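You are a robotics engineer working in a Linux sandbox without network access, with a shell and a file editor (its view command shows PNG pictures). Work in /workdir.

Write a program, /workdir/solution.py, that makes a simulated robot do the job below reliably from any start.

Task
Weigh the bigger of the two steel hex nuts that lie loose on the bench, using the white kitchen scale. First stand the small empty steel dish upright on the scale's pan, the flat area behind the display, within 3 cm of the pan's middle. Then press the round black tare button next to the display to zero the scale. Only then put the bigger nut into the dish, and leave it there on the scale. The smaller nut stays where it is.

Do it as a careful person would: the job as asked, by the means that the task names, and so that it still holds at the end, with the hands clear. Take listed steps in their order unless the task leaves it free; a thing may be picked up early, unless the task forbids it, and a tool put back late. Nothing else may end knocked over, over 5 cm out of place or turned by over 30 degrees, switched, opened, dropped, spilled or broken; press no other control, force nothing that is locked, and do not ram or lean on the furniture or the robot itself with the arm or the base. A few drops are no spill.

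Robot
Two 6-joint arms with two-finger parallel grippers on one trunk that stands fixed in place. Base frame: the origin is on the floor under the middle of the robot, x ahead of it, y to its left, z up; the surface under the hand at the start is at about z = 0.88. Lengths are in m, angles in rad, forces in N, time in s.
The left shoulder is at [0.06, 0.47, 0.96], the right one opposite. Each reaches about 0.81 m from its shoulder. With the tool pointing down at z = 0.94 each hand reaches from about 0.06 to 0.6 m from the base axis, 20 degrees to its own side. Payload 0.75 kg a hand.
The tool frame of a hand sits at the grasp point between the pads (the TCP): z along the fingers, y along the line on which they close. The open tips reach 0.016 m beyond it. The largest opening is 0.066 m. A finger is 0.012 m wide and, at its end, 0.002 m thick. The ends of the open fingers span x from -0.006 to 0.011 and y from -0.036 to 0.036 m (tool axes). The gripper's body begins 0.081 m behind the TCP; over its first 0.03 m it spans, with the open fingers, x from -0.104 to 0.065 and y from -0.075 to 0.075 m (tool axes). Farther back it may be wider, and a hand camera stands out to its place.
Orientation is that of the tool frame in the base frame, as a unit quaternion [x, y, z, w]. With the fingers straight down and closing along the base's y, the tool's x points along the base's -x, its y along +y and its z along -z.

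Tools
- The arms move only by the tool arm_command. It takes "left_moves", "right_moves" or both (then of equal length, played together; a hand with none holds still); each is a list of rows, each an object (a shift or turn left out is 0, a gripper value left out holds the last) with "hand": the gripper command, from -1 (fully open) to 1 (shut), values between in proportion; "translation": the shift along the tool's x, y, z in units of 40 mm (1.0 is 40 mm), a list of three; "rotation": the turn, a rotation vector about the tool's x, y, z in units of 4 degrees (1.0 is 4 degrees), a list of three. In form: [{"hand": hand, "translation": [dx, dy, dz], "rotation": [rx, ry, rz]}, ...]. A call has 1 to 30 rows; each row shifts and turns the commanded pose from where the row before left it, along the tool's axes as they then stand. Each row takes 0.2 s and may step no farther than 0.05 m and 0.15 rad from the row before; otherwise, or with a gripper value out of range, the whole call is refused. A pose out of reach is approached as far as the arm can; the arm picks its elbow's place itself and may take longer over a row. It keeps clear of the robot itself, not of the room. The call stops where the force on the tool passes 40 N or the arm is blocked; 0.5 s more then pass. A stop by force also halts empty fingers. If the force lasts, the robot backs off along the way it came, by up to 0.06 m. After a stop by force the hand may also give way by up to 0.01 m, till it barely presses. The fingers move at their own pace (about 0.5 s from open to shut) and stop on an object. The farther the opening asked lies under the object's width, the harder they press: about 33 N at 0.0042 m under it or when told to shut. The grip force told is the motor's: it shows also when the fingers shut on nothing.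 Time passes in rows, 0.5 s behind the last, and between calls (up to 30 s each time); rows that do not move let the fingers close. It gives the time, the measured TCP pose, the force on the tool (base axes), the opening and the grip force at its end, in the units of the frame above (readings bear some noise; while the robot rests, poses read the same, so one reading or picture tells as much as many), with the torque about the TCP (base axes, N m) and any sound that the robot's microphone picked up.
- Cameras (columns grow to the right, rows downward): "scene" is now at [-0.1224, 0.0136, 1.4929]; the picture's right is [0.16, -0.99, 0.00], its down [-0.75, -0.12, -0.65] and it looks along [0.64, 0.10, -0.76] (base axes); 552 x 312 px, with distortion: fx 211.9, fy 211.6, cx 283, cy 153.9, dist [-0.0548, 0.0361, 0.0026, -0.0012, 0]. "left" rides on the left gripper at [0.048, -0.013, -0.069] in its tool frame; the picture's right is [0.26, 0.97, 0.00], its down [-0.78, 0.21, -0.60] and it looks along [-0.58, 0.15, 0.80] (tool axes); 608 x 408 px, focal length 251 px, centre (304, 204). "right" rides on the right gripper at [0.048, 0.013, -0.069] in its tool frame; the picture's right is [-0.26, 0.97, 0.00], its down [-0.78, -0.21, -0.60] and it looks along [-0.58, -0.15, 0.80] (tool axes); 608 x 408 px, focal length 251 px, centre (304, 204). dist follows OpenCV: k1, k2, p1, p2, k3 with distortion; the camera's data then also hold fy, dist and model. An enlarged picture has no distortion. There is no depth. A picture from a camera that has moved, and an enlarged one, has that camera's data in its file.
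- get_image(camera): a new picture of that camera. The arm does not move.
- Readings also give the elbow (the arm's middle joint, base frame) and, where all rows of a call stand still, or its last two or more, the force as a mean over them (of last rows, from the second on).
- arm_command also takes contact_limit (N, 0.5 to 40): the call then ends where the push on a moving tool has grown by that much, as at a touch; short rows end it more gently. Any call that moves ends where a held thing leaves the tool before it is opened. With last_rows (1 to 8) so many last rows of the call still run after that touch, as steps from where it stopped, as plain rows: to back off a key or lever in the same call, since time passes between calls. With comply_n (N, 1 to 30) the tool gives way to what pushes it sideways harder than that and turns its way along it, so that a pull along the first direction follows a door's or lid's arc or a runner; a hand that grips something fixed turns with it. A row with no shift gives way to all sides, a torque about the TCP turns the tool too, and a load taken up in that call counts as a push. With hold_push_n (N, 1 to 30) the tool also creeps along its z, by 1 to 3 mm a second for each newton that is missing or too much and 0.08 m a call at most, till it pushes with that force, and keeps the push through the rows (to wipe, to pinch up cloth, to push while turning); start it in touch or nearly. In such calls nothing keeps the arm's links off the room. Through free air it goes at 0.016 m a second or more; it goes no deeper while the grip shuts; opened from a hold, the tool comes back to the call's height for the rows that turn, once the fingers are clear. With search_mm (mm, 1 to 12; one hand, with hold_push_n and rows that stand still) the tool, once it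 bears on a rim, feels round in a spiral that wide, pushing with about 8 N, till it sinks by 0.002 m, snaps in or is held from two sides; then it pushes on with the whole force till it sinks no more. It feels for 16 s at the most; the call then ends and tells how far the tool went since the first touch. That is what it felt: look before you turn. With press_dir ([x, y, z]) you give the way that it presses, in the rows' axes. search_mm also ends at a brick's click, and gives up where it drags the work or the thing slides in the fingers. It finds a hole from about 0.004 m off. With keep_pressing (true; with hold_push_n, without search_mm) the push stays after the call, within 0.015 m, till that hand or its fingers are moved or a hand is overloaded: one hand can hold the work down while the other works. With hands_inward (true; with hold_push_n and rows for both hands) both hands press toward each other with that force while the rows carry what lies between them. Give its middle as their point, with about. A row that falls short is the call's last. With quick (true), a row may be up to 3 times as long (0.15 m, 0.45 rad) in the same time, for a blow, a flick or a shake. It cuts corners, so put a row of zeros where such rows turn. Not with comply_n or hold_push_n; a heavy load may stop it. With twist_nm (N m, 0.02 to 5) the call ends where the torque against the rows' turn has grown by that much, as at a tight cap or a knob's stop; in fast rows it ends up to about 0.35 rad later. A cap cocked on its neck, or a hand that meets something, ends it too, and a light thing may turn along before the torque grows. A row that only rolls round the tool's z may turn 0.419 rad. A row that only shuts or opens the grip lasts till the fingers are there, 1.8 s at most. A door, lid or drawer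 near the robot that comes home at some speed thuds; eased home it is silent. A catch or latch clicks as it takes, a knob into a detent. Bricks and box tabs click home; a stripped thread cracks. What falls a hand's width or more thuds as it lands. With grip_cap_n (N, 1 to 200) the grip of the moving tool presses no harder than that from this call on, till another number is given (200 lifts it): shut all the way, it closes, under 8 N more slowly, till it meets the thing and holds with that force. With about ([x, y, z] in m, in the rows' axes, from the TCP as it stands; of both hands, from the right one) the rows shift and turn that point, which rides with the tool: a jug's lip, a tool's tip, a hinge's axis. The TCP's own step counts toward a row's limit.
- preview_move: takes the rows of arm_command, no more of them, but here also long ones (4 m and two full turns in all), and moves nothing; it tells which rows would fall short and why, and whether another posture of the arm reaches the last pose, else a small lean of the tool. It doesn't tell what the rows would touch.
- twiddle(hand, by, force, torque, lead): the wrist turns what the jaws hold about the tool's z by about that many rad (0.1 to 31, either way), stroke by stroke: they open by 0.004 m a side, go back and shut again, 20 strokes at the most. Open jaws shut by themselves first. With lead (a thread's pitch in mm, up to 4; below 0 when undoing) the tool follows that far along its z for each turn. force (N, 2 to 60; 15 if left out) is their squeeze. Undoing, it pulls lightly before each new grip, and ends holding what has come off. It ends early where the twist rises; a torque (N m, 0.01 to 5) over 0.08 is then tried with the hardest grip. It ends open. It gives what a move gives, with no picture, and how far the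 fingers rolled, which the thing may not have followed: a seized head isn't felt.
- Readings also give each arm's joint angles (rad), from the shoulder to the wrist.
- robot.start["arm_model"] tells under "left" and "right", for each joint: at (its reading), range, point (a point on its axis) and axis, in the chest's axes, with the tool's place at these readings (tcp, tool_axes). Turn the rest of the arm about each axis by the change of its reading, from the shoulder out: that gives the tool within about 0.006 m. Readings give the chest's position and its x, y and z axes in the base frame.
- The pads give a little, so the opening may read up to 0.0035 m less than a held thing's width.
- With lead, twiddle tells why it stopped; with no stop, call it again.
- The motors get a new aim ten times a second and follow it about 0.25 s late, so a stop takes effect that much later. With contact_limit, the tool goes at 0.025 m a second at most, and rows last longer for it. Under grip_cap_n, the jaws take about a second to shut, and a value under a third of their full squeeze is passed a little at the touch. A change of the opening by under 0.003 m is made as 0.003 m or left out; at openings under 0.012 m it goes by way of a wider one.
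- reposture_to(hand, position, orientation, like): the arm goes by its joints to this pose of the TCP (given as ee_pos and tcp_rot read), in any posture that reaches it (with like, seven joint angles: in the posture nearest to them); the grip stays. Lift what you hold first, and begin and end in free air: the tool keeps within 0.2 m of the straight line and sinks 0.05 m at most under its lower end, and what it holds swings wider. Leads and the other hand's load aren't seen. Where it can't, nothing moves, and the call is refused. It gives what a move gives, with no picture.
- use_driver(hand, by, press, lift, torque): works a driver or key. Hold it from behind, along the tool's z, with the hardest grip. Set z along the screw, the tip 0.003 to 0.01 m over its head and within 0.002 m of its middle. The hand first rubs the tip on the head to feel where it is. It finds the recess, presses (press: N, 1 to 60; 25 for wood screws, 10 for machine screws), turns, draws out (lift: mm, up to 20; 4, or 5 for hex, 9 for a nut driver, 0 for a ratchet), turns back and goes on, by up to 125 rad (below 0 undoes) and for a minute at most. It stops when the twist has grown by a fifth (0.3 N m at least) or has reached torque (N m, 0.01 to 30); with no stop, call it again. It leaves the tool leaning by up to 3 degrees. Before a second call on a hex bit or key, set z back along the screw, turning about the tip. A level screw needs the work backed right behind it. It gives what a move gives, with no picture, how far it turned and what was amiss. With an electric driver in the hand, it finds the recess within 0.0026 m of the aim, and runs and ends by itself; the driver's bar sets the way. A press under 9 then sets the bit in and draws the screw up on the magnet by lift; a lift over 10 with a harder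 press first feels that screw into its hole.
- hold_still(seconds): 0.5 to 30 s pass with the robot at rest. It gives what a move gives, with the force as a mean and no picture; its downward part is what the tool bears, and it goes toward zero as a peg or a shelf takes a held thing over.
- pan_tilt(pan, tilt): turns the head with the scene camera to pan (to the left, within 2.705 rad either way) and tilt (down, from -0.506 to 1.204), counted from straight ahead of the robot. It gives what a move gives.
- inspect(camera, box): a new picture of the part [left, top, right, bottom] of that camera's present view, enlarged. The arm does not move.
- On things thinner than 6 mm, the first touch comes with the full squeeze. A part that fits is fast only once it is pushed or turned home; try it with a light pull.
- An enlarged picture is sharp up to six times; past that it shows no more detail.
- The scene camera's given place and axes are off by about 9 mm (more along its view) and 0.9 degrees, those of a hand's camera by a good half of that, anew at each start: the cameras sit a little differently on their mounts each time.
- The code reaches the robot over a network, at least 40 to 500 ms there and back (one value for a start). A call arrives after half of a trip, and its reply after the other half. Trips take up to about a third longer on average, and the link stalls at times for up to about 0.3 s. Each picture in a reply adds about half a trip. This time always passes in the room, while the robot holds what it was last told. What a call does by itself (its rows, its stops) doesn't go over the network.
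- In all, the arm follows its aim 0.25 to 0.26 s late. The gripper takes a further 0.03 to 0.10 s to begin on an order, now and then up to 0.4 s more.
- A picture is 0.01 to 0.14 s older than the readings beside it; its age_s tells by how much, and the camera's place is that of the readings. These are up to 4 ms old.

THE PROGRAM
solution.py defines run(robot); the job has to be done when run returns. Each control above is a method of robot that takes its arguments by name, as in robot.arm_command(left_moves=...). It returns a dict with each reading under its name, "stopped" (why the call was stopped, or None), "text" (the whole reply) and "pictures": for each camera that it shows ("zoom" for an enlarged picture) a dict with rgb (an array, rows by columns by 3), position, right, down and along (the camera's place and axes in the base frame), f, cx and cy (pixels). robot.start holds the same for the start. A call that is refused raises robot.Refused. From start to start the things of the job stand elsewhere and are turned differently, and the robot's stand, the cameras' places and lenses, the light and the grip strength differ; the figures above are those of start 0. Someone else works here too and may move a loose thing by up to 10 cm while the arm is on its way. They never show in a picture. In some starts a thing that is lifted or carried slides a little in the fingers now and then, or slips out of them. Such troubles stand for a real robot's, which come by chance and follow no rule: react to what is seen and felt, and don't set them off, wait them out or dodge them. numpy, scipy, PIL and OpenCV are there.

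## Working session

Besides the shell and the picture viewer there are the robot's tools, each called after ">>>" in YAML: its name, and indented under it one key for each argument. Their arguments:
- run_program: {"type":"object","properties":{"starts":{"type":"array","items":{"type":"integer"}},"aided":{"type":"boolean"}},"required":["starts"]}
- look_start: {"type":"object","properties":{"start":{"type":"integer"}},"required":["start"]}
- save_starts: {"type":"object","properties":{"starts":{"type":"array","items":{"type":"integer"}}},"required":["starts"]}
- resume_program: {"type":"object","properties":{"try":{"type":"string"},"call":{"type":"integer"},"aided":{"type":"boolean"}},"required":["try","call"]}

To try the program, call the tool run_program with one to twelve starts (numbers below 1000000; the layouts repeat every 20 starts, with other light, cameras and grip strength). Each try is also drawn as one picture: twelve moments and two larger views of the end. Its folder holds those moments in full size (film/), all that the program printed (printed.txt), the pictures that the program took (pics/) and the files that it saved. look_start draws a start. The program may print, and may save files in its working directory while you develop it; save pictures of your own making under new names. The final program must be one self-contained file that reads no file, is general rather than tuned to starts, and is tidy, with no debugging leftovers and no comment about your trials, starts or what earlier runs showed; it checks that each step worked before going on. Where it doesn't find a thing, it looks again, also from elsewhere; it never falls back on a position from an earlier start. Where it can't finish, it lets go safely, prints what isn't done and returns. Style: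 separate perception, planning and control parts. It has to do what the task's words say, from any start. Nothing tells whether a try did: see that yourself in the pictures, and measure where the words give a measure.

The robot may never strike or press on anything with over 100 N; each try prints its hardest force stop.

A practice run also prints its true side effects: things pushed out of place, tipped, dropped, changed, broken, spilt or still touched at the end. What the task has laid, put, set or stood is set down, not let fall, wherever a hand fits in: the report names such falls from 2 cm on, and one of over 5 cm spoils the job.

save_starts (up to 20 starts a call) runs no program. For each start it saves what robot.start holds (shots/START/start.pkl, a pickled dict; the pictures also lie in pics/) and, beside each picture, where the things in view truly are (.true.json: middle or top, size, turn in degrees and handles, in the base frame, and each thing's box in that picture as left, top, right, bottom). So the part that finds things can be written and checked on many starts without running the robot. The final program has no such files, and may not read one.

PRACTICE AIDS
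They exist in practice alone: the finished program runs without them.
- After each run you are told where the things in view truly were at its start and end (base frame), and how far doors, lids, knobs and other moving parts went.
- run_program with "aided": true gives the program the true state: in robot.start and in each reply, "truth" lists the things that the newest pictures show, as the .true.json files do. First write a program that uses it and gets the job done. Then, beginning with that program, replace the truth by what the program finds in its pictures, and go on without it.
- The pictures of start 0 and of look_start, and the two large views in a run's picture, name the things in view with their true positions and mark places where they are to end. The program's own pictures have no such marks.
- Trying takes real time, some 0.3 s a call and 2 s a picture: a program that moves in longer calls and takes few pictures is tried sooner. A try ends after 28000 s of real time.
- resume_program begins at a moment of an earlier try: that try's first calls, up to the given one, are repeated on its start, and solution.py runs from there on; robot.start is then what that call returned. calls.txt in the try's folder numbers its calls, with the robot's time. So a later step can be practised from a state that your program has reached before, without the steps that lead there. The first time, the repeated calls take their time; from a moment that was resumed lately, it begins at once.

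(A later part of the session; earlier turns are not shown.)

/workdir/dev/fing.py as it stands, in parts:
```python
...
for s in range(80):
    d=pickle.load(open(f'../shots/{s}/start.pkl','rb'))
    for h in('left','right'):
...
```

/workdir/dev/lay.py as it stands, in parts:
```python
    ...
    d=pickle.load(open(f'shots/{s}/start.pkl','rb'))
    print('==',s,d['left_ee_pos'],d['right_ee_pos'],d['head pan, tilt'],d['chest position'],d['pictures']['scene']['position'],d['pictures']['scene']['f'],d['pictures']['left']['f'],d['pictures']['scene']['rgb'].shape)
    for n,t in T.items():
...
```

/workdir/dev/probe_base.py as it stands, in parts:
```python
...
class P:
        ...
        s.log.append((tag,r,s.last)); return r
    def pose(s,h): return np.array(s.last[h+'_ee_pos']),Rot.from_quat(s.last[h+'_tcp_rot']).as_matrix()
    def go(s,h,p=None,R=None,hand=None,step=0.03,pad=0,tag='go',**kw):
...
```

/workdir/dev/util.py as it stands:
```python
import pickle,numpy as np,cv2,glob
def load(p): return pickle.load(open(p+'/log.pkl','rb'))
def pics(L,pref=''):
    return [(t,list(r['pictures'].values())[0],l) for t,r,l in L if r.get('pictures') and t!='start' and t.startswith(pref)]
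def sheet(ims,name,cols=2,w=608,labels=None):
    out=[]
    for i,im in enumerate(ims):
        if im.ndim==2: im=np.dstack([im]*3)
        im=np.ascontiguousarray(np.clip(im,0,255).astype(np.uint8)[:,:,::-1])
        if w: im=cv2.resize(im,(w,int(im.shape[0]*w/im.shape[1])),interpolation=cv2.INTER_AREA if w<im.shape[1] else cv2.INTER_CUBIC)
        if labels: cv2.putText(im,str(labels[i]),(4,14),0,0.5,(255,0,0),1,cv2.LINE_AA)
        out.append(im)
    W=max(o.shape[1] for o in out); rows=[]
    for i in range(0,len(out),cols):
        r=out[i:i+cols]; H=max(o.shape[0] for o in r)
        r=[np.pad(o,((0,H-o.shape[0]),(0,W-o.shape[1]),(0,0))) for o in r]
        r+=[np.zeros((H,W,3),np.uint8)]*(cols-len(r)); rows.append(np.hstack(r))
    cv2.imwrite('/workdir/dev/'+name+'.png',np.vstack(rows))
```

```bash
cd /workdir/dev; cat > fing3.py <<'E'
from util import *
from scipy.spatial.transform import Rotation as Rot
from scipy.optimize import least_squares
from scipy.sparse import lil_matrix
np.set_printoptions(suppress=True,linewidth=200)
D=pickle.load(open('fing.pkl','rb'))
NOM={'left':(np.array([.048,-.013,-.069]),np.array([[.256,.9667,0],[-.7755,.2053,-.597],[-.5771,.153,.8022]]).T),
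'right':(np.array([.048,.013,-.069]),np.array([[-.256,.9667,0],[-.7755,-.2053,-.597],[-.5771,-.153,.8022]]).T)}
def model(m,w,h):
    xb,zt,kfar,kfy,ty,tz=m
    out=[]
    for sg in(-1,1):
        B=np.array([xb,sg*w/2,zt])
        out+=[(B+0.01*np.array([1,sg*ty,tz]),B),(B,B+0.02*np.array([-kfar,sg*kfy,-1]))]
    return out
def res(m,e,h,L,w):
    p,R=NOM[h]; R=R@Rot.from_rotvec(e[3:]).as_matrix(); p=p+e[:3]
    r=[]
    for (A,B),pts in zip(model(m,w,h),L[[1,2,4,5]]):
        a,b=[(lambda c:251*c[:2]/c[2]+[303.5,203.5])(R.T@(X-p)) for X in(A,B)]
        d=(b-a)/np.linalg.norm(b-a); r.append((pts[[0,3,6,9]]-a)@[-d[1],d[0]])
    return np.concatenate(r)
m=np.array([0,.016,.36,0.1,0,0]); N=len(m); sig=np.array([.003]*3+[np.radians(.35)]*3)
E=np.zeros((len(D),6))
def allres(x):
    m=x[:N].copy(); E=x[N:].reshape(-1,6)*sig
    return np.concatenate([np.r_[res(m,e,h,L,w)/0.3,e/sig] for e,(s,h,L,w) in zip(E,D)])
for it in range(3):
    S=lil_matrix((len(D)*22,N+6*len(D))); S[:,:N]=1
    for i in range(len(D)): S[i*22:i*22+22,N+6*i:N+6+6*i]=1
    x=least_squares(allres,np.r_[m,(E/sig).ravel()],jac_sparsity=S,loss='soft_l1',f_scale=3,x_scale='jac',max_nfev=30,tr_options={'maxiter':2000,'atol':1e-10,'btol':1e-10}).x
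    m=x[:N];E=x[N:].reshape(-1,6)*sig
    print(np.round(m,5))
    R=np.array([res(m,E[i],*D[i][1:]) for i in range(len(D))])
    bad=np.abs(R).max(1)>1.0; print('drop',bad.sum())
    D=[d for d,b in zip(D,bad) if not b]; E=E[~bad]
for hh in NOM:
    I=[i for i,d in enumerate(D) if d[1]==hh]
    print(hh,len(I),np.round(E[I,:3].mean(0)*1000,2),np.round(E[I,:3].std(0)*1000,2),np.round(np.degrees(E[I,3:].mean(0)),2),np.round(np.degrees(E[I,3:].std(0)),2),np.abs(E[I,:3]).max(0))
    R=np.array([res(m,E[i],*D[i][1:]) for i in I]); print(np.round(np.median(R,0),2),np.round(np.median(np.abs(R)),2))
E
time python3 fing3.py
```

```text
[0.0003  0.01527 0.36308 0.10046 0.00501 0.00965]
drop 7
[0.00062 0.01478 0.36147 0.09991 0.01213 0.02194]
drop 0
[0.00062 0.01478 0.36147 0.09991 0.01213 0.02194]
drop 0
left 60 [ 0.52  0.84 -0.91] [3.37 3.32 4.96] [ 0.    0.02 -0.06] [0.09 0.1  0.27] [0.00796152 0.0081947  0.01269103]
[ 0.01  0.03 -0.06 -0.05  0.03  0.01  0.    0.01  0.03 -0.01 -0.02  0.01  0.01  0.01 -0.    0.01] 0.06
right 55 [-0.65  0.11  0.88] [3.67 3.05 5.09] [ 0.01 -0.    0.06] [0.11 0.1  0.26] [0.00914105 0.00786614 0.01487093]
[-0.04  0.01  0.02  0.02 -0.04 -0.01  0.    0.02 -0.01  0.01  0.02  0.   -0.02 -0.02 -0.01  0.01] 0.05
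real	0m4.615s
user	0m4.763s
sys	0m0.036s
```

```bash
cd /workdir/dev; cat > p0_head.py <<'E'
"""Weigh the bigger hex nut: dish onto the scale's pan, tare, nut into the dish.

The head camera finds the things and maps the bench's grain. Each hand camera is calibrated on
its own fingertips and located on that map, which corrects the arm's readings; the last
millimetres come from the outline of the thing itself. Lengths are in m, angles in rad.
"""
import math
from dataclasses import dataclass, replace

import cv2
import numpy as np
from scipy.optimize import least_squares
from scipy.spatial.transform import Rotation

DEG = math.pi / 180
UP = np.array([0.0, 0.0, 1.0])
BENCH_Z = 0.88

# The scale's own frame lies in the middle of its top, x from the display towards the pan.
SCALE_HALF = np.array([0.110, 0.085])
SCALE_Z = BENCH_Z + 0.018
PAN = np.array([0.018, 0.0, 0.0])
BUTTON = np.array([-0.086, -0.055, 0.003])
BUTTON_RADIUS = 0.009
DISPLAY = np.array([-0.086, 0.0, 0.0])
DISPLAY_HALF = np.array([0.013, 0.031])

DISH_RADIUS = 0.0475
DISH_HEIGHT = 0.036
DISH_SLOPE = 10 * DEG

# The fingertips in the tool frame: far corner, width, and the run of the far edge.
TIP_Z = 0.015
TIP_X = 0.0005
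TIP_WIDTH = 0.0105
FINGER_EDGE = np.array([-0.3615, 0.1, -1.0])
MAX_OPENING = 0.066


class Trouble(Exception):
    """A step did not work; the job looks at the bench again and goes on from what it sees."""


# ==================================================================================== geometry

def turn(vector):
    return Rotation.from_rotvec(np.asarray(vector, float)).as_matrix()


def rotation_vector(matrix):
    return Rotation.from_matrix(matrix).as_rotvec()


def unit(vectors):
    return vectors / np.linalg.norm(vectors, axis=-1, keepdims=True)


def heading(angle):
    return np.stack([np.cos(angle), np.sin(angle), np.zeros_like(angle)], -1)


def flat_distance(a, b):
    return float(np.linalg.norm((np.asarray(a) - b)[:2]))


@dataclass
class Pose:
    p: np.ndarray
    R: np.ndarray

    def __matmul__(self, other):
        if isinstance(other, Pose):
            return Pose(self @ other.p, self.R @ other.R)
        return np.asarray(other) @ self.R.T + self.p

    def inverse(self):
        return Pose(-self.R.T @ self.p, self.R.T)

    def nudged(self, change):
        """Shifted by change[:3] and turned about its own origin by change[3:], in outer axes."""
        return Pose(self.p + change[:3], turn(change[3:]) @ self.R)

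    def shifted(self, shift):
        return Pose(self.p + shift, self.R)

    def change_to(self, other):
        return np.r_[other.p - self.p, rotation_vector(other.R @ self.R.T)]


class Outline:
    """Points on a thing's edges with the edges' directions, so that outside lies to the right."""

    def __init__(self, points, tangents):
        self.points, self.tangents = np.asarray(points, float), np.asarray(tangents, float)

    def __add__(self, other):
        return Outline(np.vstack([self.points, other.points]),
                       np.vstack([self.tangents, other.tangents]))

    def __len__(self):
        return len(self.points)

    def placed(self, pose):
        return Outline(pose @ self.points, self.tangents @ pose.R.T)

    def flipped(self):
        return Outline(self.points, -self.tangents)

    @staticmethod
    def line(a, b, count, margin=0.0):
        along = np.linspace(margin, 1 - margin, count)[:, None]
        return Outline(a + along * (b - a), np.tile(unit(b - a), (count, 1)))

    @staticmethod
    def circle(radius, count, centre=0.0):
        angles = np.arange(count) * 2 * math.pi / count
        return Outline(centre + radius * heading(angles), heading(angles + math.pi / 2))

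    @staticmethod
    def polygon(corners, count, margin):
        sides = [Outline.line(a, b, count, margin)
                 for a, b in zip(corners, np.roll(corners, -1, 0))]
        return sum(sides[1:], sides[0])

    @staticmethod
    def rectangle(half, count, margin, centre=0.0):
        signs = np.array([[1, -1, 0], [1, 1, 0], [-1, 1, 0], [-1, -1, 0]])
        return Outline.polygon(centre + signs * np.r_[half, 0], count, margin)


@dataclass
class Grid:
    """A raster over the bench: rows run along x, columns along y."""
    origin: np.ndarray
    step: float
    shape: tuple

    @staticmethod
    def around(centre, half, step):
        half = np.broadcast_to(half, 2)
        return Grid(np.asarray(centre)[:2] - half, step, tuple((2 * half / step).astype(int) + 1))

    def place(self, cells, z):
        xy = self.origin + np.asarray(cells, float) * self.step
        return np.concatenate([xy, np.full(xy.shape[:-1] + (1,), z)], -1)

    def points(self, z):
        return self.place(np.moveaxis(np.indices(self.shape), 0, -1), z)
E
cat > p1_see.py <<'E'


# ================================================================================== perception

def sample(image, pixels):
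    pixels = np.clip(pixels, -1e4, 1e4).astype(np.float32)
    return cv2.remap(image, pixels[..., 0], pixels[..., 1], cv2.INTER_LINEAR,
                     borderMode=cv2.BORDER_REPLICATE)


def blur(image, sigma):
    return cv2.GaussianBlur(image, (0, 0), sigma)


def disc(radius):
    return cv2.getStructuringElement(cv2.MORPH_ELLIPSE, (2 * radius + 1,) * 2)


@dataclass
class View:
    """An undistorted picture, the pose of its camera and the pixels that nothing hides."""
    rgb: np.ndarray
    pose: Pose
    f: float
    centre: np.ndarray
    clear: np.ndarray

    @staticmethod
    def of(picture):
        axes = np.column_stack([picture[axis] for axis in ("right", "down", "along")])
        pose = Pose(np.array(picture["position"], float), Rotation.from_matrix(axes).as_matrix())
        rgb = blur(picture["rgb"].astype(np.float32), 0.6)
        centre = np.array([picture["cx"], picture["cy"]]) - 0.5
        return View(rgb, pose, picture["f"], centre, np.ones(rgb.shape[:2], np.float32))

    def project(self, points):
        local = (points - self.pose.p) @ self.pose.R
        return self.centre + self.f * local[..., :2] / np.maximum(local[..., 2:], 1e-4)

    def on_level(self, pixels, z):
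        flat = (np.asarray(pixels) - self.centre) / self.f
        rays = np.concatenate([flat, np.ones_like(flat[..., :1])], -1) @ self.pose.R.T
        return self.pose.p + rays * (z - self.pose.p[2]) / rays[..., 2:]

    def shows(self, pixels):
        inside = np.all((pixels > 1) & (pixels < np.array(self.rgb.shape[1::-1]) - 2), -1)
        return inside & (sample(self.clear, pixels.reshape(-1, *pixels.shape[-2:])) > 0.99
                         ).reshape(inside.shape)

    def colours(self, points):
        """The picture's colours at a raster of points in the room, and which of them it shows."""
        pixels = self.project(points)
        return sample(self.rgb, pixels), self.shows(pixels)

    def pixels_per_m(self, point):
        return self.f / ((point - self.pose.p) @ self.pose.R[:, 2])

    def without_dark(self):
        """The same view with the robot's own black parts masked."""
        level = self.rgb.max(2)
        dark = (level < 0.42 * np.percentile(level, 80)).astype(np.uint8)
        _, labels, stats, _ = cv2.connectedComponentsWithStats(dark)
        big = (stats[:, cv2.CC_STAT_AREA] > 0.02 * dark.size)[labels] & (dark > 0)
        hidden = cv2.dilate(big.astype(np.uint8), disc(3))
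        return replace(self, clear=self.clear * (hidden == 0))


def warmth(rgb):
    """About 0.7 on wood and near zero on steel and white, in any light."""
    return np.log((rgb[..., 0] + 4) / (rgb[..., 2] + 4))


def find_edges(view, outline, reach, signed):
    """The strongest edge within reach pixels of each outline point, across the outline.

    With signed, only edges count that are brighter in blue on the inside.
    Returns the edges' pixels, the outline's outward normals and the edges' contrasts.
    """
    pixels = view.project(outline.points)
    along = unit(view.project(outline.points + 1e-4 * outline.tangents) - pixels)
    normals = along[:, ::-1] * [-1, 1]
    offsets = np.arange(-reach - 1, reach + 1.01, 0.5)
    across = pixels[:, None] + offsets[:, None] * normals[:, None]
    profile = sum(sample(view.rgb, across + k * along[:, None]) for k in (-1, 0, 1)) / 3
    step = (profile[:, :-2] - profile[:, 2:]) / (profile[:, :-2] + profile[:, 2:] + 20).mean(
        -1, keepdims=True) * 2
    contrast = step[..., 2] if signed else np.linalg.norm(step, axis=-1) / math.sqrt(3)
    shown = view.shows(across)
    contrast = np.where(shown[:, :-2] & shown[:, 2:], contrast, 0)
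    offsets = offsets[1:-1]
    best = 1 + np.argmax(contrast[:, 1:-1] * (1 - 0.3 * (offsets[1:-1] / reach) ** 2), 1)
    before, peak, after = (contrast[np.arange(len(best)), best + k] for k in (-1, 0, 1))
    fine = np.clip(0.5 * (after - before) / np.maximum(2 * peak - before - after, 1e-6), -1, 1)
    found = pixels + (offsets[best] + 0.5 * fine)[:, None] * normals
    return found, normals, np.where(view.shows(pixels), np.maximum(peak, 1e-6), 0)


@dataclass
class Fit:
    change: np.ndarray
    shown: float
    support: float


def fit_outline(model, spread, reaches, signed=False, faintest=0.025):
    """Finds the change of a model's numbers that lays its outline on a picture's edges.

    model(change) gives the view and the outline; spread says how far each number may be off.
    The fit tells which share of the outline is in view, and which share of that lies on edges.
    """
    spread = np.asarray(spread, float)
    scaled = np.zeros(len(spread))

    def misses(values):
        view, outline = model(values * spread)
        return np.sum((view.project(outline.points) - found) * normals, 1)

    for reach in reaches:
        found, normals, contrast = find_edges(*model(scaled * spread), reach, signed)
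        usable = contrast > faintest
        for tolerance in np.array([0.6, 0.3, 0.2]) * reach:
            miss = misses(scaled)
            slopes = np.column_stack([(misses(scaled + 0.01 * axis) - miss) / 0.01
                                      for axis in np.eye(len(spread))])
            weights = usable / (1 + (miss / tolerance) ** 2) ** 2 / max(tolerance, 1.0) ** 2
            scaled = scaled - np.linalg.solve(
                slopes.T @ (weights[:, None] * slopes) + np.eye(len(spread)),
                slopes.T @ (weights * miss) + scaled)
    on_edge = usable & (np.abs(misses(scaled)) < 0.5 * reaches[-1])
    shown = contrast > 0
    return Fit(scaled * spread, shown.mean(), on_edge.sum() / max(shown.sum(), 1))


# ---------------------------------------------------------------- the fingers and the bench map

def finger_corners(opening):
    """For each finger: the tip's near corner, its far corner and a point up the far edge."""
    corners = []
    for side in (-1, 1):
        far = np.array([TIP_X, side * opening / 2, TIP_Z])
        corners.append((far + [TIP_WIDTH, 0, 0], far, far + 0.014 * FINGER_EDGE * [1, side, 1]))
    return corners


def calibrate_on_fingers(view, opening):
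    """The hand camera's true pose in the tool frame, or None; the view holds its nominal one."""
    (near_a, far_a, up_a), (near_b, far_b, up_b) = finger_corners(opening)
    fingers = [(Outline.line(near_a, far_a, 10, 0.2) + Outline.line(far_a, up_a, 14, 0.1)),
               (Outline.line(near_b, far_b, 10, 0.2) + Outline.line(far_b, up_b, 14, 0.1)).flipped()]
    dark = (1 - view.rgb.max(2) / (0.7 * np.percentile(view.rgb.max(2), 75))).clip(0, 0.5) * 2
    shifts = np.moveaxis(np.mgrid[-50:51, -50:51], 0, -1)
    corners = []
    for finger, far in zip(fingers, (far_a, far_b)):
        pixels = view.project(finger.points)
        normals = unit(view.project(finger.points + 1e-4 * finger.tangents) - pixels)[:, ::-1] * [-1, 1]
        score = sum(sample(dark, shifts + pixel + 3 * normal) - sample(dark, shifts + pixel - 3 * normal)
                    for pixel, normal in zip(pixels, normals))
        corners.append(view.project(far) + shifts.reshape(-1, 2)[np.argmax(blur(score, 1.5))])
    shift = least_squares(lambda s: (view.project(np.array([far_a, far_b]) - s) - corners).ravel(),
                          np.zeros(3), x_scale=0.01).x
    rough = view.pose.shifted(shift)
    fit = fit_outline(lambda c: (replace(view, pose=rough.nudged(c)), fingers[0] + fingers[1]),
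                      [0.003] * 3 + [0.6 * DEG] * 3, (5, 3, 2), signed=True, faintest=0.1)
    good = fit.support > 0.85 and np.linalg.norm(shift) < 0.03
    return rough.nudged(fit.change) if good else None


def top_down(views, grid, z):
    """The level z as seen from straight above, pieced together from views, and where it shows."""
    points = grid.points(z)
    image, shown = np.zeros(grid.shape + (3,), np.float32), np.zeros(grid.shape, bool)
    for view in views:
        colours, here = view.colours(points)
        new = here & ~shown
        if (here & shown).sum() > 200:
            colours = colours * np.median(image[here & shown] / (colours[here & shown] + 1e-3), 0)
        image[new] = colours[new]
        shown |= here
    return image, shown


def wooden(image, shown):
    warm = warmth(blur(image, 1.0))
    bright = image[..., 0] > 0.3 * np.percentile(image[shown][:, 0], 75)
    other = shown & ~((warm > 0.45 * np.percentile(warm[shown], 70)) & bright)
    return shown & (cv2.morphologyEx(other.astype(np.uint8), cv2.MORPH_OPEN, disc(2)) == 0)


class BenchMap:
    """The knots and scratches of the bench, by which a hand camera finds its own pose."""
    PATCH = 9

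    def __init__(self, views, grid):
        self.grid = grid
        self.grain, usable = self._grain(views)
        marks = cv2.cornerMinEigenVal(self.grain, 9)
        self.usable = usable
        self.marks = np.where(usable, marks, 0)

    def _grain(self, views):
        image, shown = top_down(views, self.grid, BENCH_Z)
        if shown.sum() < 1000:
            return np.zeros(self.grid.shape, np.float32), np.zeros(self.grid.shape, bool)
        wood = cv2.erode(wooden(image, shown).astype(np.uint8), disc(2)).astype(np.float32)
        level = np.log(image[..., 1] + 10) * wood
        fine, coarse = (blur(level, s) / (blur(wood, s) + 1e-4) for s in (1.0, 4.0))
        usable = cv2.erode(wood, disc(self.PATCH - 3), borderValue=0) > 0
        return (np.tanh((fine - coarse) / 0.08) * wood).astype(np.float32), usable

    def _matches(self, view, search):
        """Marks on the bench, and the pixels at which the view shows them."""
        grain, usable = self._grain([view])
        points = self.grid.points(BENCH_Z)
        near = np.linalg.norm(points - view.pose.p, axis=-1) < 2.2 * (view.pose.p[2] - BENCH_Z) + 0.03
        marks = np.where(usable & near & self.usable, cv2.cornerMinEigenVal(grain, 9), 0)
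        cells = np.argwhere((marks == cv2.dilate(marks, disc(6))) & (marks > 0))
        cells = cells[np.argsort(-marks[tuple(cells.T)])][:150]
        size, wide = self.PATCH, self.PATCH + search
        grain, known = np.pad(grain, size), np.pad(self.grain, wide)
        on_map, in_view = [], []
        for row, col in cells:
            score = cv2.matchTemplate(known[row:row + 2 * wide + 1, col:col + 2 * wide + 1],
                                      grain[row:row + 2 * size + 1, col:col + 2 * size + 1],
                                      cv2.TM_CCOEFF_NORMED)
            r, c = np.unravel_index(np.argmax(score), score.shape)
            if score[r, c] > 0.6 and 0 < r < 2 * search and 0 < c < 2 * search:
                fine = [0.5 * (s[2] - s[0]) / max(2 * s[1] - s[0] - s[2], 1e-6)
                        for s in (score[r - 1:r + 2, c], score[r, c - 1:c + 2])]
                on_map.append(np.array([row + r, col + c]) - search + fine)
                in_view.append((row, col))
        return (self.grid.place(np.reshape(on_map, (-1, 2)), BENCH_Z),
                view.project(self.grid.place(np.reshape(in_view, (-1, 2)), BENCH_Z)))

    def _consensus(self, view, points, pixels):
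        lens = np.array([[view.f, 0, view.centre[0]], [0, view.f, view.centre[1]], [0, 0, 1]])
        if len(points) < 6:
            return None
        found, rotation, shift, agree = cv2.solvePnPRansac(
            points, pixels, lens, None, iterationsCount=1500, reprojectionError=2.5,
            confidence=0.9999, flags=cv2.SOLVEPNP_AP3P)
        if not found or len(agree) < 6:
            return None
        return agree.ravel()

    def locate(self, view):
        """The true pose of the view's camera, or None if it shows too few known marks."""
        spread = np.array([0.015] * 3 + [4 * DEG] * 3)
        scaled, guess = np.zeros(6), view.pose
        for search in (32, 8, 3):
            points, pixels = self._matches(view, search)
            agree = self._consensus(view, points, pixels)
            if agree is None:
                return None

            def misses(values):
                trial = replace(view, pose=guess.nudged(values * spread))
                return np.r_[(trial.project(points[agree]) - pixels[agree]).ravel() / 0.7, values]

            fit = least_squares(misses, scaled, loss="soft_l1", f_scale=1.5)
            scaled = fit.x
            view = replace(view, pose=guess.nudged(scaled * spread))
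        doubt = np.sqrt(np.diag(np.linalg.inv(fit.jac.T @ fit.jac))) * spread
        self.info = (len(agree), len(points), np.round(doubt[:3] * 1000, 1), np.round(doubt[3:] / DEG, 2))
        sure = len(agree) >= 10 and doubt[3:].max() < 1.0 * DEG and np.abs(scaled).max() < 3.5
        return view.pose if sure else None
E
cat > t_fing.py <<'E'
from util import *
exec(open('p0_head.py').read()+open('p1_see.py').read())
np.set_printoptions(suppress=True,linewidth=200,precision=2)
import time
def tool(r,h): return Pose(np.array(r[h+'_ee_pos']),Rotation.from_quat(r[h+'_tcp_rot']).as_matrix())
bad=0;E=[]
for s in range(80):
    d=pickle.load(open(f'../shots/{s}/start.pkl','rb'))
    for h in('left','right'):
        v=View.of(d['pictures'][h]); v=replace(v,pose=tool(d,h).inverse()@v.pose)
        m=calibrate_on_fingers(v,d[h+'_width'])
        if m is None: print('fail',s,h); bad+=1
        else: E.append(v.pose.change_to(m))
E=np.array(E); print(bad,E.mean(0)*1000,E.std(0)*1000,np.abs(E).max(0)*1000)
for run in('003_start0','003_start7'):
    P=pics(load('../runs/'+run))
    views=[View.of(p[1]) for p in P if p[0].startswith('map')][::-1]
    t=time.time(); M=BenchMap(views,Grid.around([.38,0],[.24,.6],.0015)); print('map',time.time()-t)
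    mount={}
    for tag,p,r in P:
        h=tag.split('_')[0]
        if h not in('left','right'): continue
        v=View.of(p); T=tool(r,h)
        nom=T.inverse()@v.pose
        m=calibrate_on_fingers(replace(v,pose=nom),r[h+'_width']) if r[h+'_width']>0.02 else None
        if h not in mount: mount[h]=m
        v=replace(v,pose=T@mount[h]).without_dark(); t=time.time(); M.info=None
        q=M.locate(v)
        print(tag,T.p,'mount',None if m is None else nom.change_to(m)[:3]*1000,end=' ')
        if q is None: print('FAIL',M.info); continue
        e=T.change_to(q@mount[h].inverse()); print(e[:3]*1000,e[3:]/DEG,M.info,round(time.time()-t,2))
    sheet([np.flip(top_down(views,M.grid,BENCH_Z)[0],(0,1)),np.flip(128+120*M.grain,(0,1))],'a',cols=1,w=1200)
E
python3 t_fing.py
```

```text
0 [ 2.08 -0.13 -0.05 -0.1  -0.32  0.12] [4.57 3.19 5.1  2.69 0.49 3.85] [12.77  8.42 17.47  6.81  1.65  9.92]
map 0.13361763954162598
left_park [0.33 0.25 1.16] mount [ 6.1   0.46 -7.48] [16.72  6.02  7.7 ] [ 2.14 -1.52 -1.96] (111, 121, array([1.2, 0.9, 0.7]), array([0.12, 0.19, 0.05])) 0.22
left_reg [0.33 0.25 1.04] mount [ 5.52  0.18 -7.58] [20.84  4.99  7.13] [ 2.23 -0.96 -3.16] (101, 118, array([0.6, 0.4, 0.5]), array([0.08, 0.11, 0.04])) 0.2
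left_reg [0.33 0.25 0.99] mount [ 5.85  0.49 -7.57] [20.47  3.95  4.3 ] [ 2.61 -1.19 -3.67] (73, 87, array([0.4, 0.3, 0.3]), array([0.07, 0.1 , 0.04])) 0.2
left_reg [0.33 0.25 0.99] mount [ 5.99  0.45 -8.01] [21.3   3.81  5.94] [ 2.23 -0.87 -3.87] (74, 86, array([0.4, 0.3, 0.4]), array([0.1 , 0.1 , 0.05])) 0.23
left_reg [0.33 0.25 0.98] mount [ 6.21 -0.22 -7.48] [20.98  4.08  2.76] [ 2.7  -1.55 -3.87] (69, 85, array([0.3, 0.4, 0.3]), array([0.09, 0.1 , 0.05])) 0.22
left_reg [0.42 0.33 0.98] mount [ 6.04  0.25 -7.68] [21.07  4.26  2.73] [ 2.91 -0.65 -3.56] (42, 57, array([0.6, 0.5, 0.4]), array([0.11, 0.19, 0.06])) 0.2
left_reg [0.3  0.02 1.  ] mount [ 6.05  0.53 -7.47] [20.59 -3.9   5.16] [ 2.31 -1.99 -2.74] (47, 57, array([0.6, 0.5, 0.6]), array([0.07, 0.14, 0.06])) 0.26
left_reg [0.38 0.02 1.  ] mount [ 5.6   0.02 -8.69] [20.31 -3.37  2.37] [ 2.89 -0.1  -1.78] (39, 46, array([0.9, 0.5, 0.7]), array([0.1 , 0.19, 0.08])) 0.19
left_half [0.3  0.25 1.05] mount [ 6.05  0.31 -7.42] [19.8   4.16  4.43] [ 2.68 -1.55 -3.14] (79, 98, array([0.6, 0.5, 0.5]), array([0.09, 0.13, 0.04])) 0.21
left_shut [0.3  0.25 1.05] mount None [21.13  3.89  3.74] [ 2.89 -1.31 -3.05] (78, 85, array([0.5, 0.4, 0.4]), array([0.06, 0.12, 0.04])) 0.19
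right_park [ 0.33 -0.25  1.16] mount [-4.13  0.06  0.23] [ 16.83 -11.97  12.22] [-1.86 -2.49  4.12] (101, 108, array([1.1, 0.9, 0.7]), array([0.14, 0.17, 0.05])) 0.22
right_reg [ 0.33 -0.25  1.04] mount [-4.06 -0.25  0.01] [ 22.86 -15.03   6.71] [-1.47 -1.95  4.83] (73, 90, array([0.5, 0.4, 0.4]), array([0.08, 0.11, 0.05])) 0.22
right_reg [ 0.33 -0.25  0.98] mount [-4.27 -0.17  0.41] [ 23.97 -15.75   4.41] [-1.53 -1.83  4.95] (40, 55, array([0.6, 0.5, 0.6]), array([0.12, 0.16, 0.08])) 0.24
right_reg [ 0.33 -0.25  0.97] mount [-3.99 -0.16  0.43] [ 23.29 -15.37   5.22] [-1.36 -1.65  5.17] (47, 57, array([0.4, 0.4, 0.4]), array([0.07, 0.14, 0.06])) 0.23
right_reg [ 0.33 -0.25  0.97] mount [-4.21 -0.15  0.1 ] [ 23.04 -14.28   7.62] [-1.33 -1.36  5.16] (61, 79, array([0.4, 0.4, 0.4]), array([0.11, 0.1 , 0.05])) 0.24
right_reg [ 0.42 -0.33  0.97] mount [-4.13 -0.13  0.34] [ 25.73 -20.25   5.74] [-1.84 -2.17  5.36] (35, 46, array([0.6, 0.4, 0.5]), array([0.13, 0.18, 0.08])) 0.22
right_reg [ 0.3  -0.02  0.99] mount [-4.27 -0.05  0.36] [19.41 -6.53  7.21] [-0.32 -1.85  4.84] (34, 42, array([0.4, 0.6, 0.4]), array([0.1 , 0.11, 0.06])) 0.25
right_reg [ 0.39 -0.02  0.99] mount [-3.98 -0.1  -0.19] [ 39.3  -30.38  14.36] [3.66 3.1  9.13] (18, 23, array([2.2, 2.7, 1.5]), array([0.39, 0.52, 0.33])) 0.3
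right_half [ 0.3  -0.25  1.04] mount [-4.34 -0.01  0.35] [ 20.72 -15.42   9.42] [-1.16 -1.8   5.04] (67, 83, array([0.6, 0.4, 0.4]), array([0.08, 0.13, 0.04])) 0.24
right_shut [ 0.3  -0.25  1.04] mount None [ 20.28 -14.16   8.51] [-1.42 -2.    4.98] (69, 75, array([0.8, 0.4, 0.4]), array([0.07, 0.18, 0.04])) 0.18
map 0.10733604431152344
left_park [0.33 0.25 1.16] mount [ 9.03  1.19 -1.55] [18.33  1.46  9.79] [-0.91  0.17  2.56] (100, 114, array([1.3, 0.6, 0.6]), array([0.08, 0.19, 0.04])) 0.18
left_reg [0.33 0.25 1.05] mount [ 8.58  1.06 -1.1 ] [20.87  1.87  8.58] [-1.32  0.57  2.76] (88, 95, array([0.6, 0.5, 0.5]), array([0.1 , 0.12, 0.05])) 0.17
left_reg [0.33 0.25 0.99] mount [ 8.91  1.38 -1.36] [22.84  0.9   5.78] [-1.06  0.9   3.04] (59, 77, array([0.4, 0.4, 0.5]), array([0.09, 0.11, 0.05])) 0.16
left_reg [0.33 0.25 0.98] mount [ 8.47  1.26 -1.6 ] [22.23  0.86  8.53] [-2.1   1.21  2.74] (76, 92, array([0.4, 0.4, 0.5]), array([0.11, 0.1 , 0.06])) 0.16
left_reg [0.33 0.25 0.98] mount [ 8.7   1.01 -1.32] [22.5   1.08  4.13] [-0.76  0.11  3.15] (53, 72, array([0.4, 0.5, 0.4]), array([0.11, 0.14, 0.06])) 0.15
left_reg [0.42 0.33 0.98] mount [ 8.56  1.08 -1.45] [26.28  5.38  5.37] [-1.33  0.23  2.88] (43, 55, array([0.6, 0.4, 0.4]), array([0.11, 0.17, 0.05])) 0.16
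left_reg [0.3  0.02 1.  ] mount [ 8.5   1.05 -1.27] [23.04 -2.56  8.11] [-1.14  1.66  2.64] (37, 52, array([0.5, 0.6, 0.4]), array([0.07, 0.12, 0.04])) 0.18
left_reg [0.38 0.02 1.01] mount [ 8.56  0.91 -2.17] [26.51 -0.98  7.81] [-1.43  0.98  2.22] (47, 61, array([0.6, 0.5, 0.3]), array([0.06, 0.15, 0.04])) 0.15
left_half [0.3  0.25 1.05] mount [ 8.81  1.05 -1.13] [18.84  1.37  7.44] [-1.26  0.54  2.68] (79, 88, array([0.6, 0.5, 0.6]), array([0.1 , 0.13, 0.05])) 0.15
left_shut [0.3  0.25 1.05] mount None [19.11  1.19  7.21] [-1.2   0.63  2.62] (73, 81, array([0.6, 0.4, 0.5]), array([0.07, 0.14, 0.04])) 0.15
right_park [ 0.33 -0.25  1.17] mount [ 5.28  3.56 -8.53] [ 16.63 -11.45  12.12] [ 3.23  0.39 -1.45] (96, 107, array([1.3, 0.9, 0.6]), array([0.11, 0.19, 0.05])) 0.17
right_reg [ 0.33 -0.25  1.04] mount [ 5.14  3.75 -8.43] [ 22.59 -12.42   9.05] [ 3.76  1.3  -3.33] (79, 91, array([0.5, 0.5, 0.3]), array([0.07, 0.1 , 0.04])) 0.16
right_reg [ 0.33 -0.25  0.98] mount None [ 24.36 -14.     6.61] [ 3.91  1.51 -3.97] (52, 68, array([0.4, 0.4, 0.3]), array([0.07, 0.1 , 0.05])) 0.16
right_reg [ 0.33 -0.25  0.98] mount None [ 25.63 -13.9    6.75] [ 3.93  2.31 -4.1 ] (56, 69, array([0.4, 0.5, 0.3]), array([0.08, 0.11, 0.06])) 0.15
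right_reg [ 0.33 -0.25  0.98] mount [ 5.05  3.7  -8.92] [ 24.74 -13.35   7.06] [ 3.67  1.43 -3.9 ] (63, 77, array([0.5, 0.5, 0.4]), array([0.08, 0.13, 0.06])) 0.14
right_reg [ 0.41 -0.33  0.98] mount [ 4.82  3.61 -8.97] [ 31.01 -14.96   6.71] [ 4.37 -0.09 -4.1 ] (43, 54, array([0.6, 0.4, 0.3]), array([0.07, 0.16, 0.04])) 0.15
right_reg [ 0.3  -0.02  1.  ] mount [ 5.03  3.56 -8.68] [20.64 -8.48  9.72] [ 2.74  2.71 -2.56] (56, 62, array([0.5, 0.5, 0.5]), array([0.11, 0.1 , 0.06])) 0.15
right_reg [ 0.38 -0.02  1.  ] mount [ 5.51  3.08 -7.15] [29.04 -7.67 13.19] [ 3.49  2.32 -1.69] (43, 56, array([0.8, 0.9, 0.7]), array([0.25, 0.17, 0.09])) 0.13
right_half [ 0.3  -0.25  1.04] mount None [ 20.99 -12.32   7.89] [ 3.46  1.79 -3.35] (74, 87, array([0.5, 0.5, 0.3]), array([0.07, 0.1 , 0.04])) 0.16
right_shut [ 0.3  -0.25  1.04] mount None [ 22.19 -12.58   8.6 ] [ 3.48  2.23 -3.35] (74, 84, array([0.7, 0.6, 0.5]), array([0.08, 0.15, 0.04])) 0.16
```

```bash
cd /workdir/dev; cat > t_geo.py <<'E'
from util import *
exec(open('p0_head.py').read()+open('p1_see.py').read())
np.set_printoptions(suppress=True,linewidth=200,precision=2)
def rounded(hx,hy,r):
    o=Outline.rectangle(np.array([hx,hy]),20,0.13)
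    return o
import json
for run,names in(('002_start0',['z5','z1']),('003_start0',['mapC']),('003_start7',['mapC'])):
  L=load('../runs/'+run)
  tr={t['name']:t for t in (L[0][1]['truth'] if isinstance(L[0][1]['truth'],list) else L[0][1]['truth']['things'])}
  c=np.r_[tr['kitchen scale']['centre'][:2],SCALE_Z]
  for it in L:
    if it[0] not in names: continue
    v=View.of(it[1]['pictures']['zoom'])
    o=Outline.rectangle(SCALE_HALF,20,0.13)
    f=fit_outline(lambda e:(v,o.placed(Pose(c+[e[0],e[1],0],turn([0,0,e[2]])))),[.02,.02,.03],(25,12,6),signed=True)
    P=Pose(c+[f.change[0],f.change[1],0],turn([0,0,f.change[2]]))
    g=fit_outline(lambda e:(replace(v,pose=v.pose.nudged(e)),o.placed(P)),[.01]*3+[.02]*3,(6,3,2),signed=True)
    w=replace(v,pose=v.pose.nudged(g.change))
    print(run,it[0],f.change*1000,g.change[:3]*1000,g.change[3:]/DEG,g.support)
    d=fit_outline(lambda e:(w,Outline.rectangle(DISPLAY_HALF+e[2:4],10,0.15,DISPLAY+[e[0],e[1],0]).placed(P).flipped()),[.003]*4,(8,4,2),signed=True)
    b=fit_outline(lambda e:(w,Outline.circle(BUTTON_RADIUS+e[2],30,BUTTON+[e[0],e[1],0]).placed(P).flipped()),[.003]*3,(8,4,2),signed=True)
    print('  display',(np.r_[DISPLAY[:2],DISPLAY_HALF]+d.change)*1000,d.support,'button',(np.r_[BUTTON[:2],BUTTON_RADIUS]+b.change)*1000,b.support)
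    if it[0]=='z5':
        G=Grid.around([0,0],[.125,.1],.0004); im,_=w.colours(P@G.points(0)); im1=np.flip(im,(0,1)).copy()
        for k in range(0,G.shape[0],25): im1[k,:8]=[255,0,0]
L=load('../runs/002_start0')
z=[View.of(it[1]['pictures']['zoom']) for it in L if it[0] in('z3','z4')]
ims=[im1]
for v,c,zz,h in((z[0],[.437+.02,.3],.893,.03),(z[1],[.406+.02,-.219],.916,.07)):
    ims.append(np.flip(v.colours(Grid.around(c,h,h/250).points(zz))[0],(0,1)))
sheet(ims,'a',cols=3,w=None)
E
python3 t_geo.py
```

```text
002_start0 z1 [14.3  -5.08  7.09] [24.33 -2.62 -5.38] [-0.09  1.38  0.49] 0.9125
  display [-82.62   0.41  11.98  30.03] 0.9 button [-83.58 -54.66   8.71] 1.0
002_start0 z5 [14.33 -3.43  2.11] [ 14.54  -2.71 -13.94] [0.29 0.31 0.26] 1.0
  display [-83.11   0.24  10.58  30.14] 0.775 button [-83.18 -54.77   8.93] 1.0
003_start0 mapC [14.19 -4.9   3.53] [26.29 -2.52 -3.6 ] [0.11 1.58 0.28] 1.0
  display [-82.3    0.28  11.72  30.09] 0.9 button [-83.55 -54.75   8.74] 1.0
003_start7 mapC [20.97 -2.44  2.85] [ 15.06   3.5  -13.19] [-0.02  0.39 -0.23] 0.75
  display [-81.64   0.25  12.11  29.93] 0.9 button [-83.34 -54.99   8.68] 1.0
```

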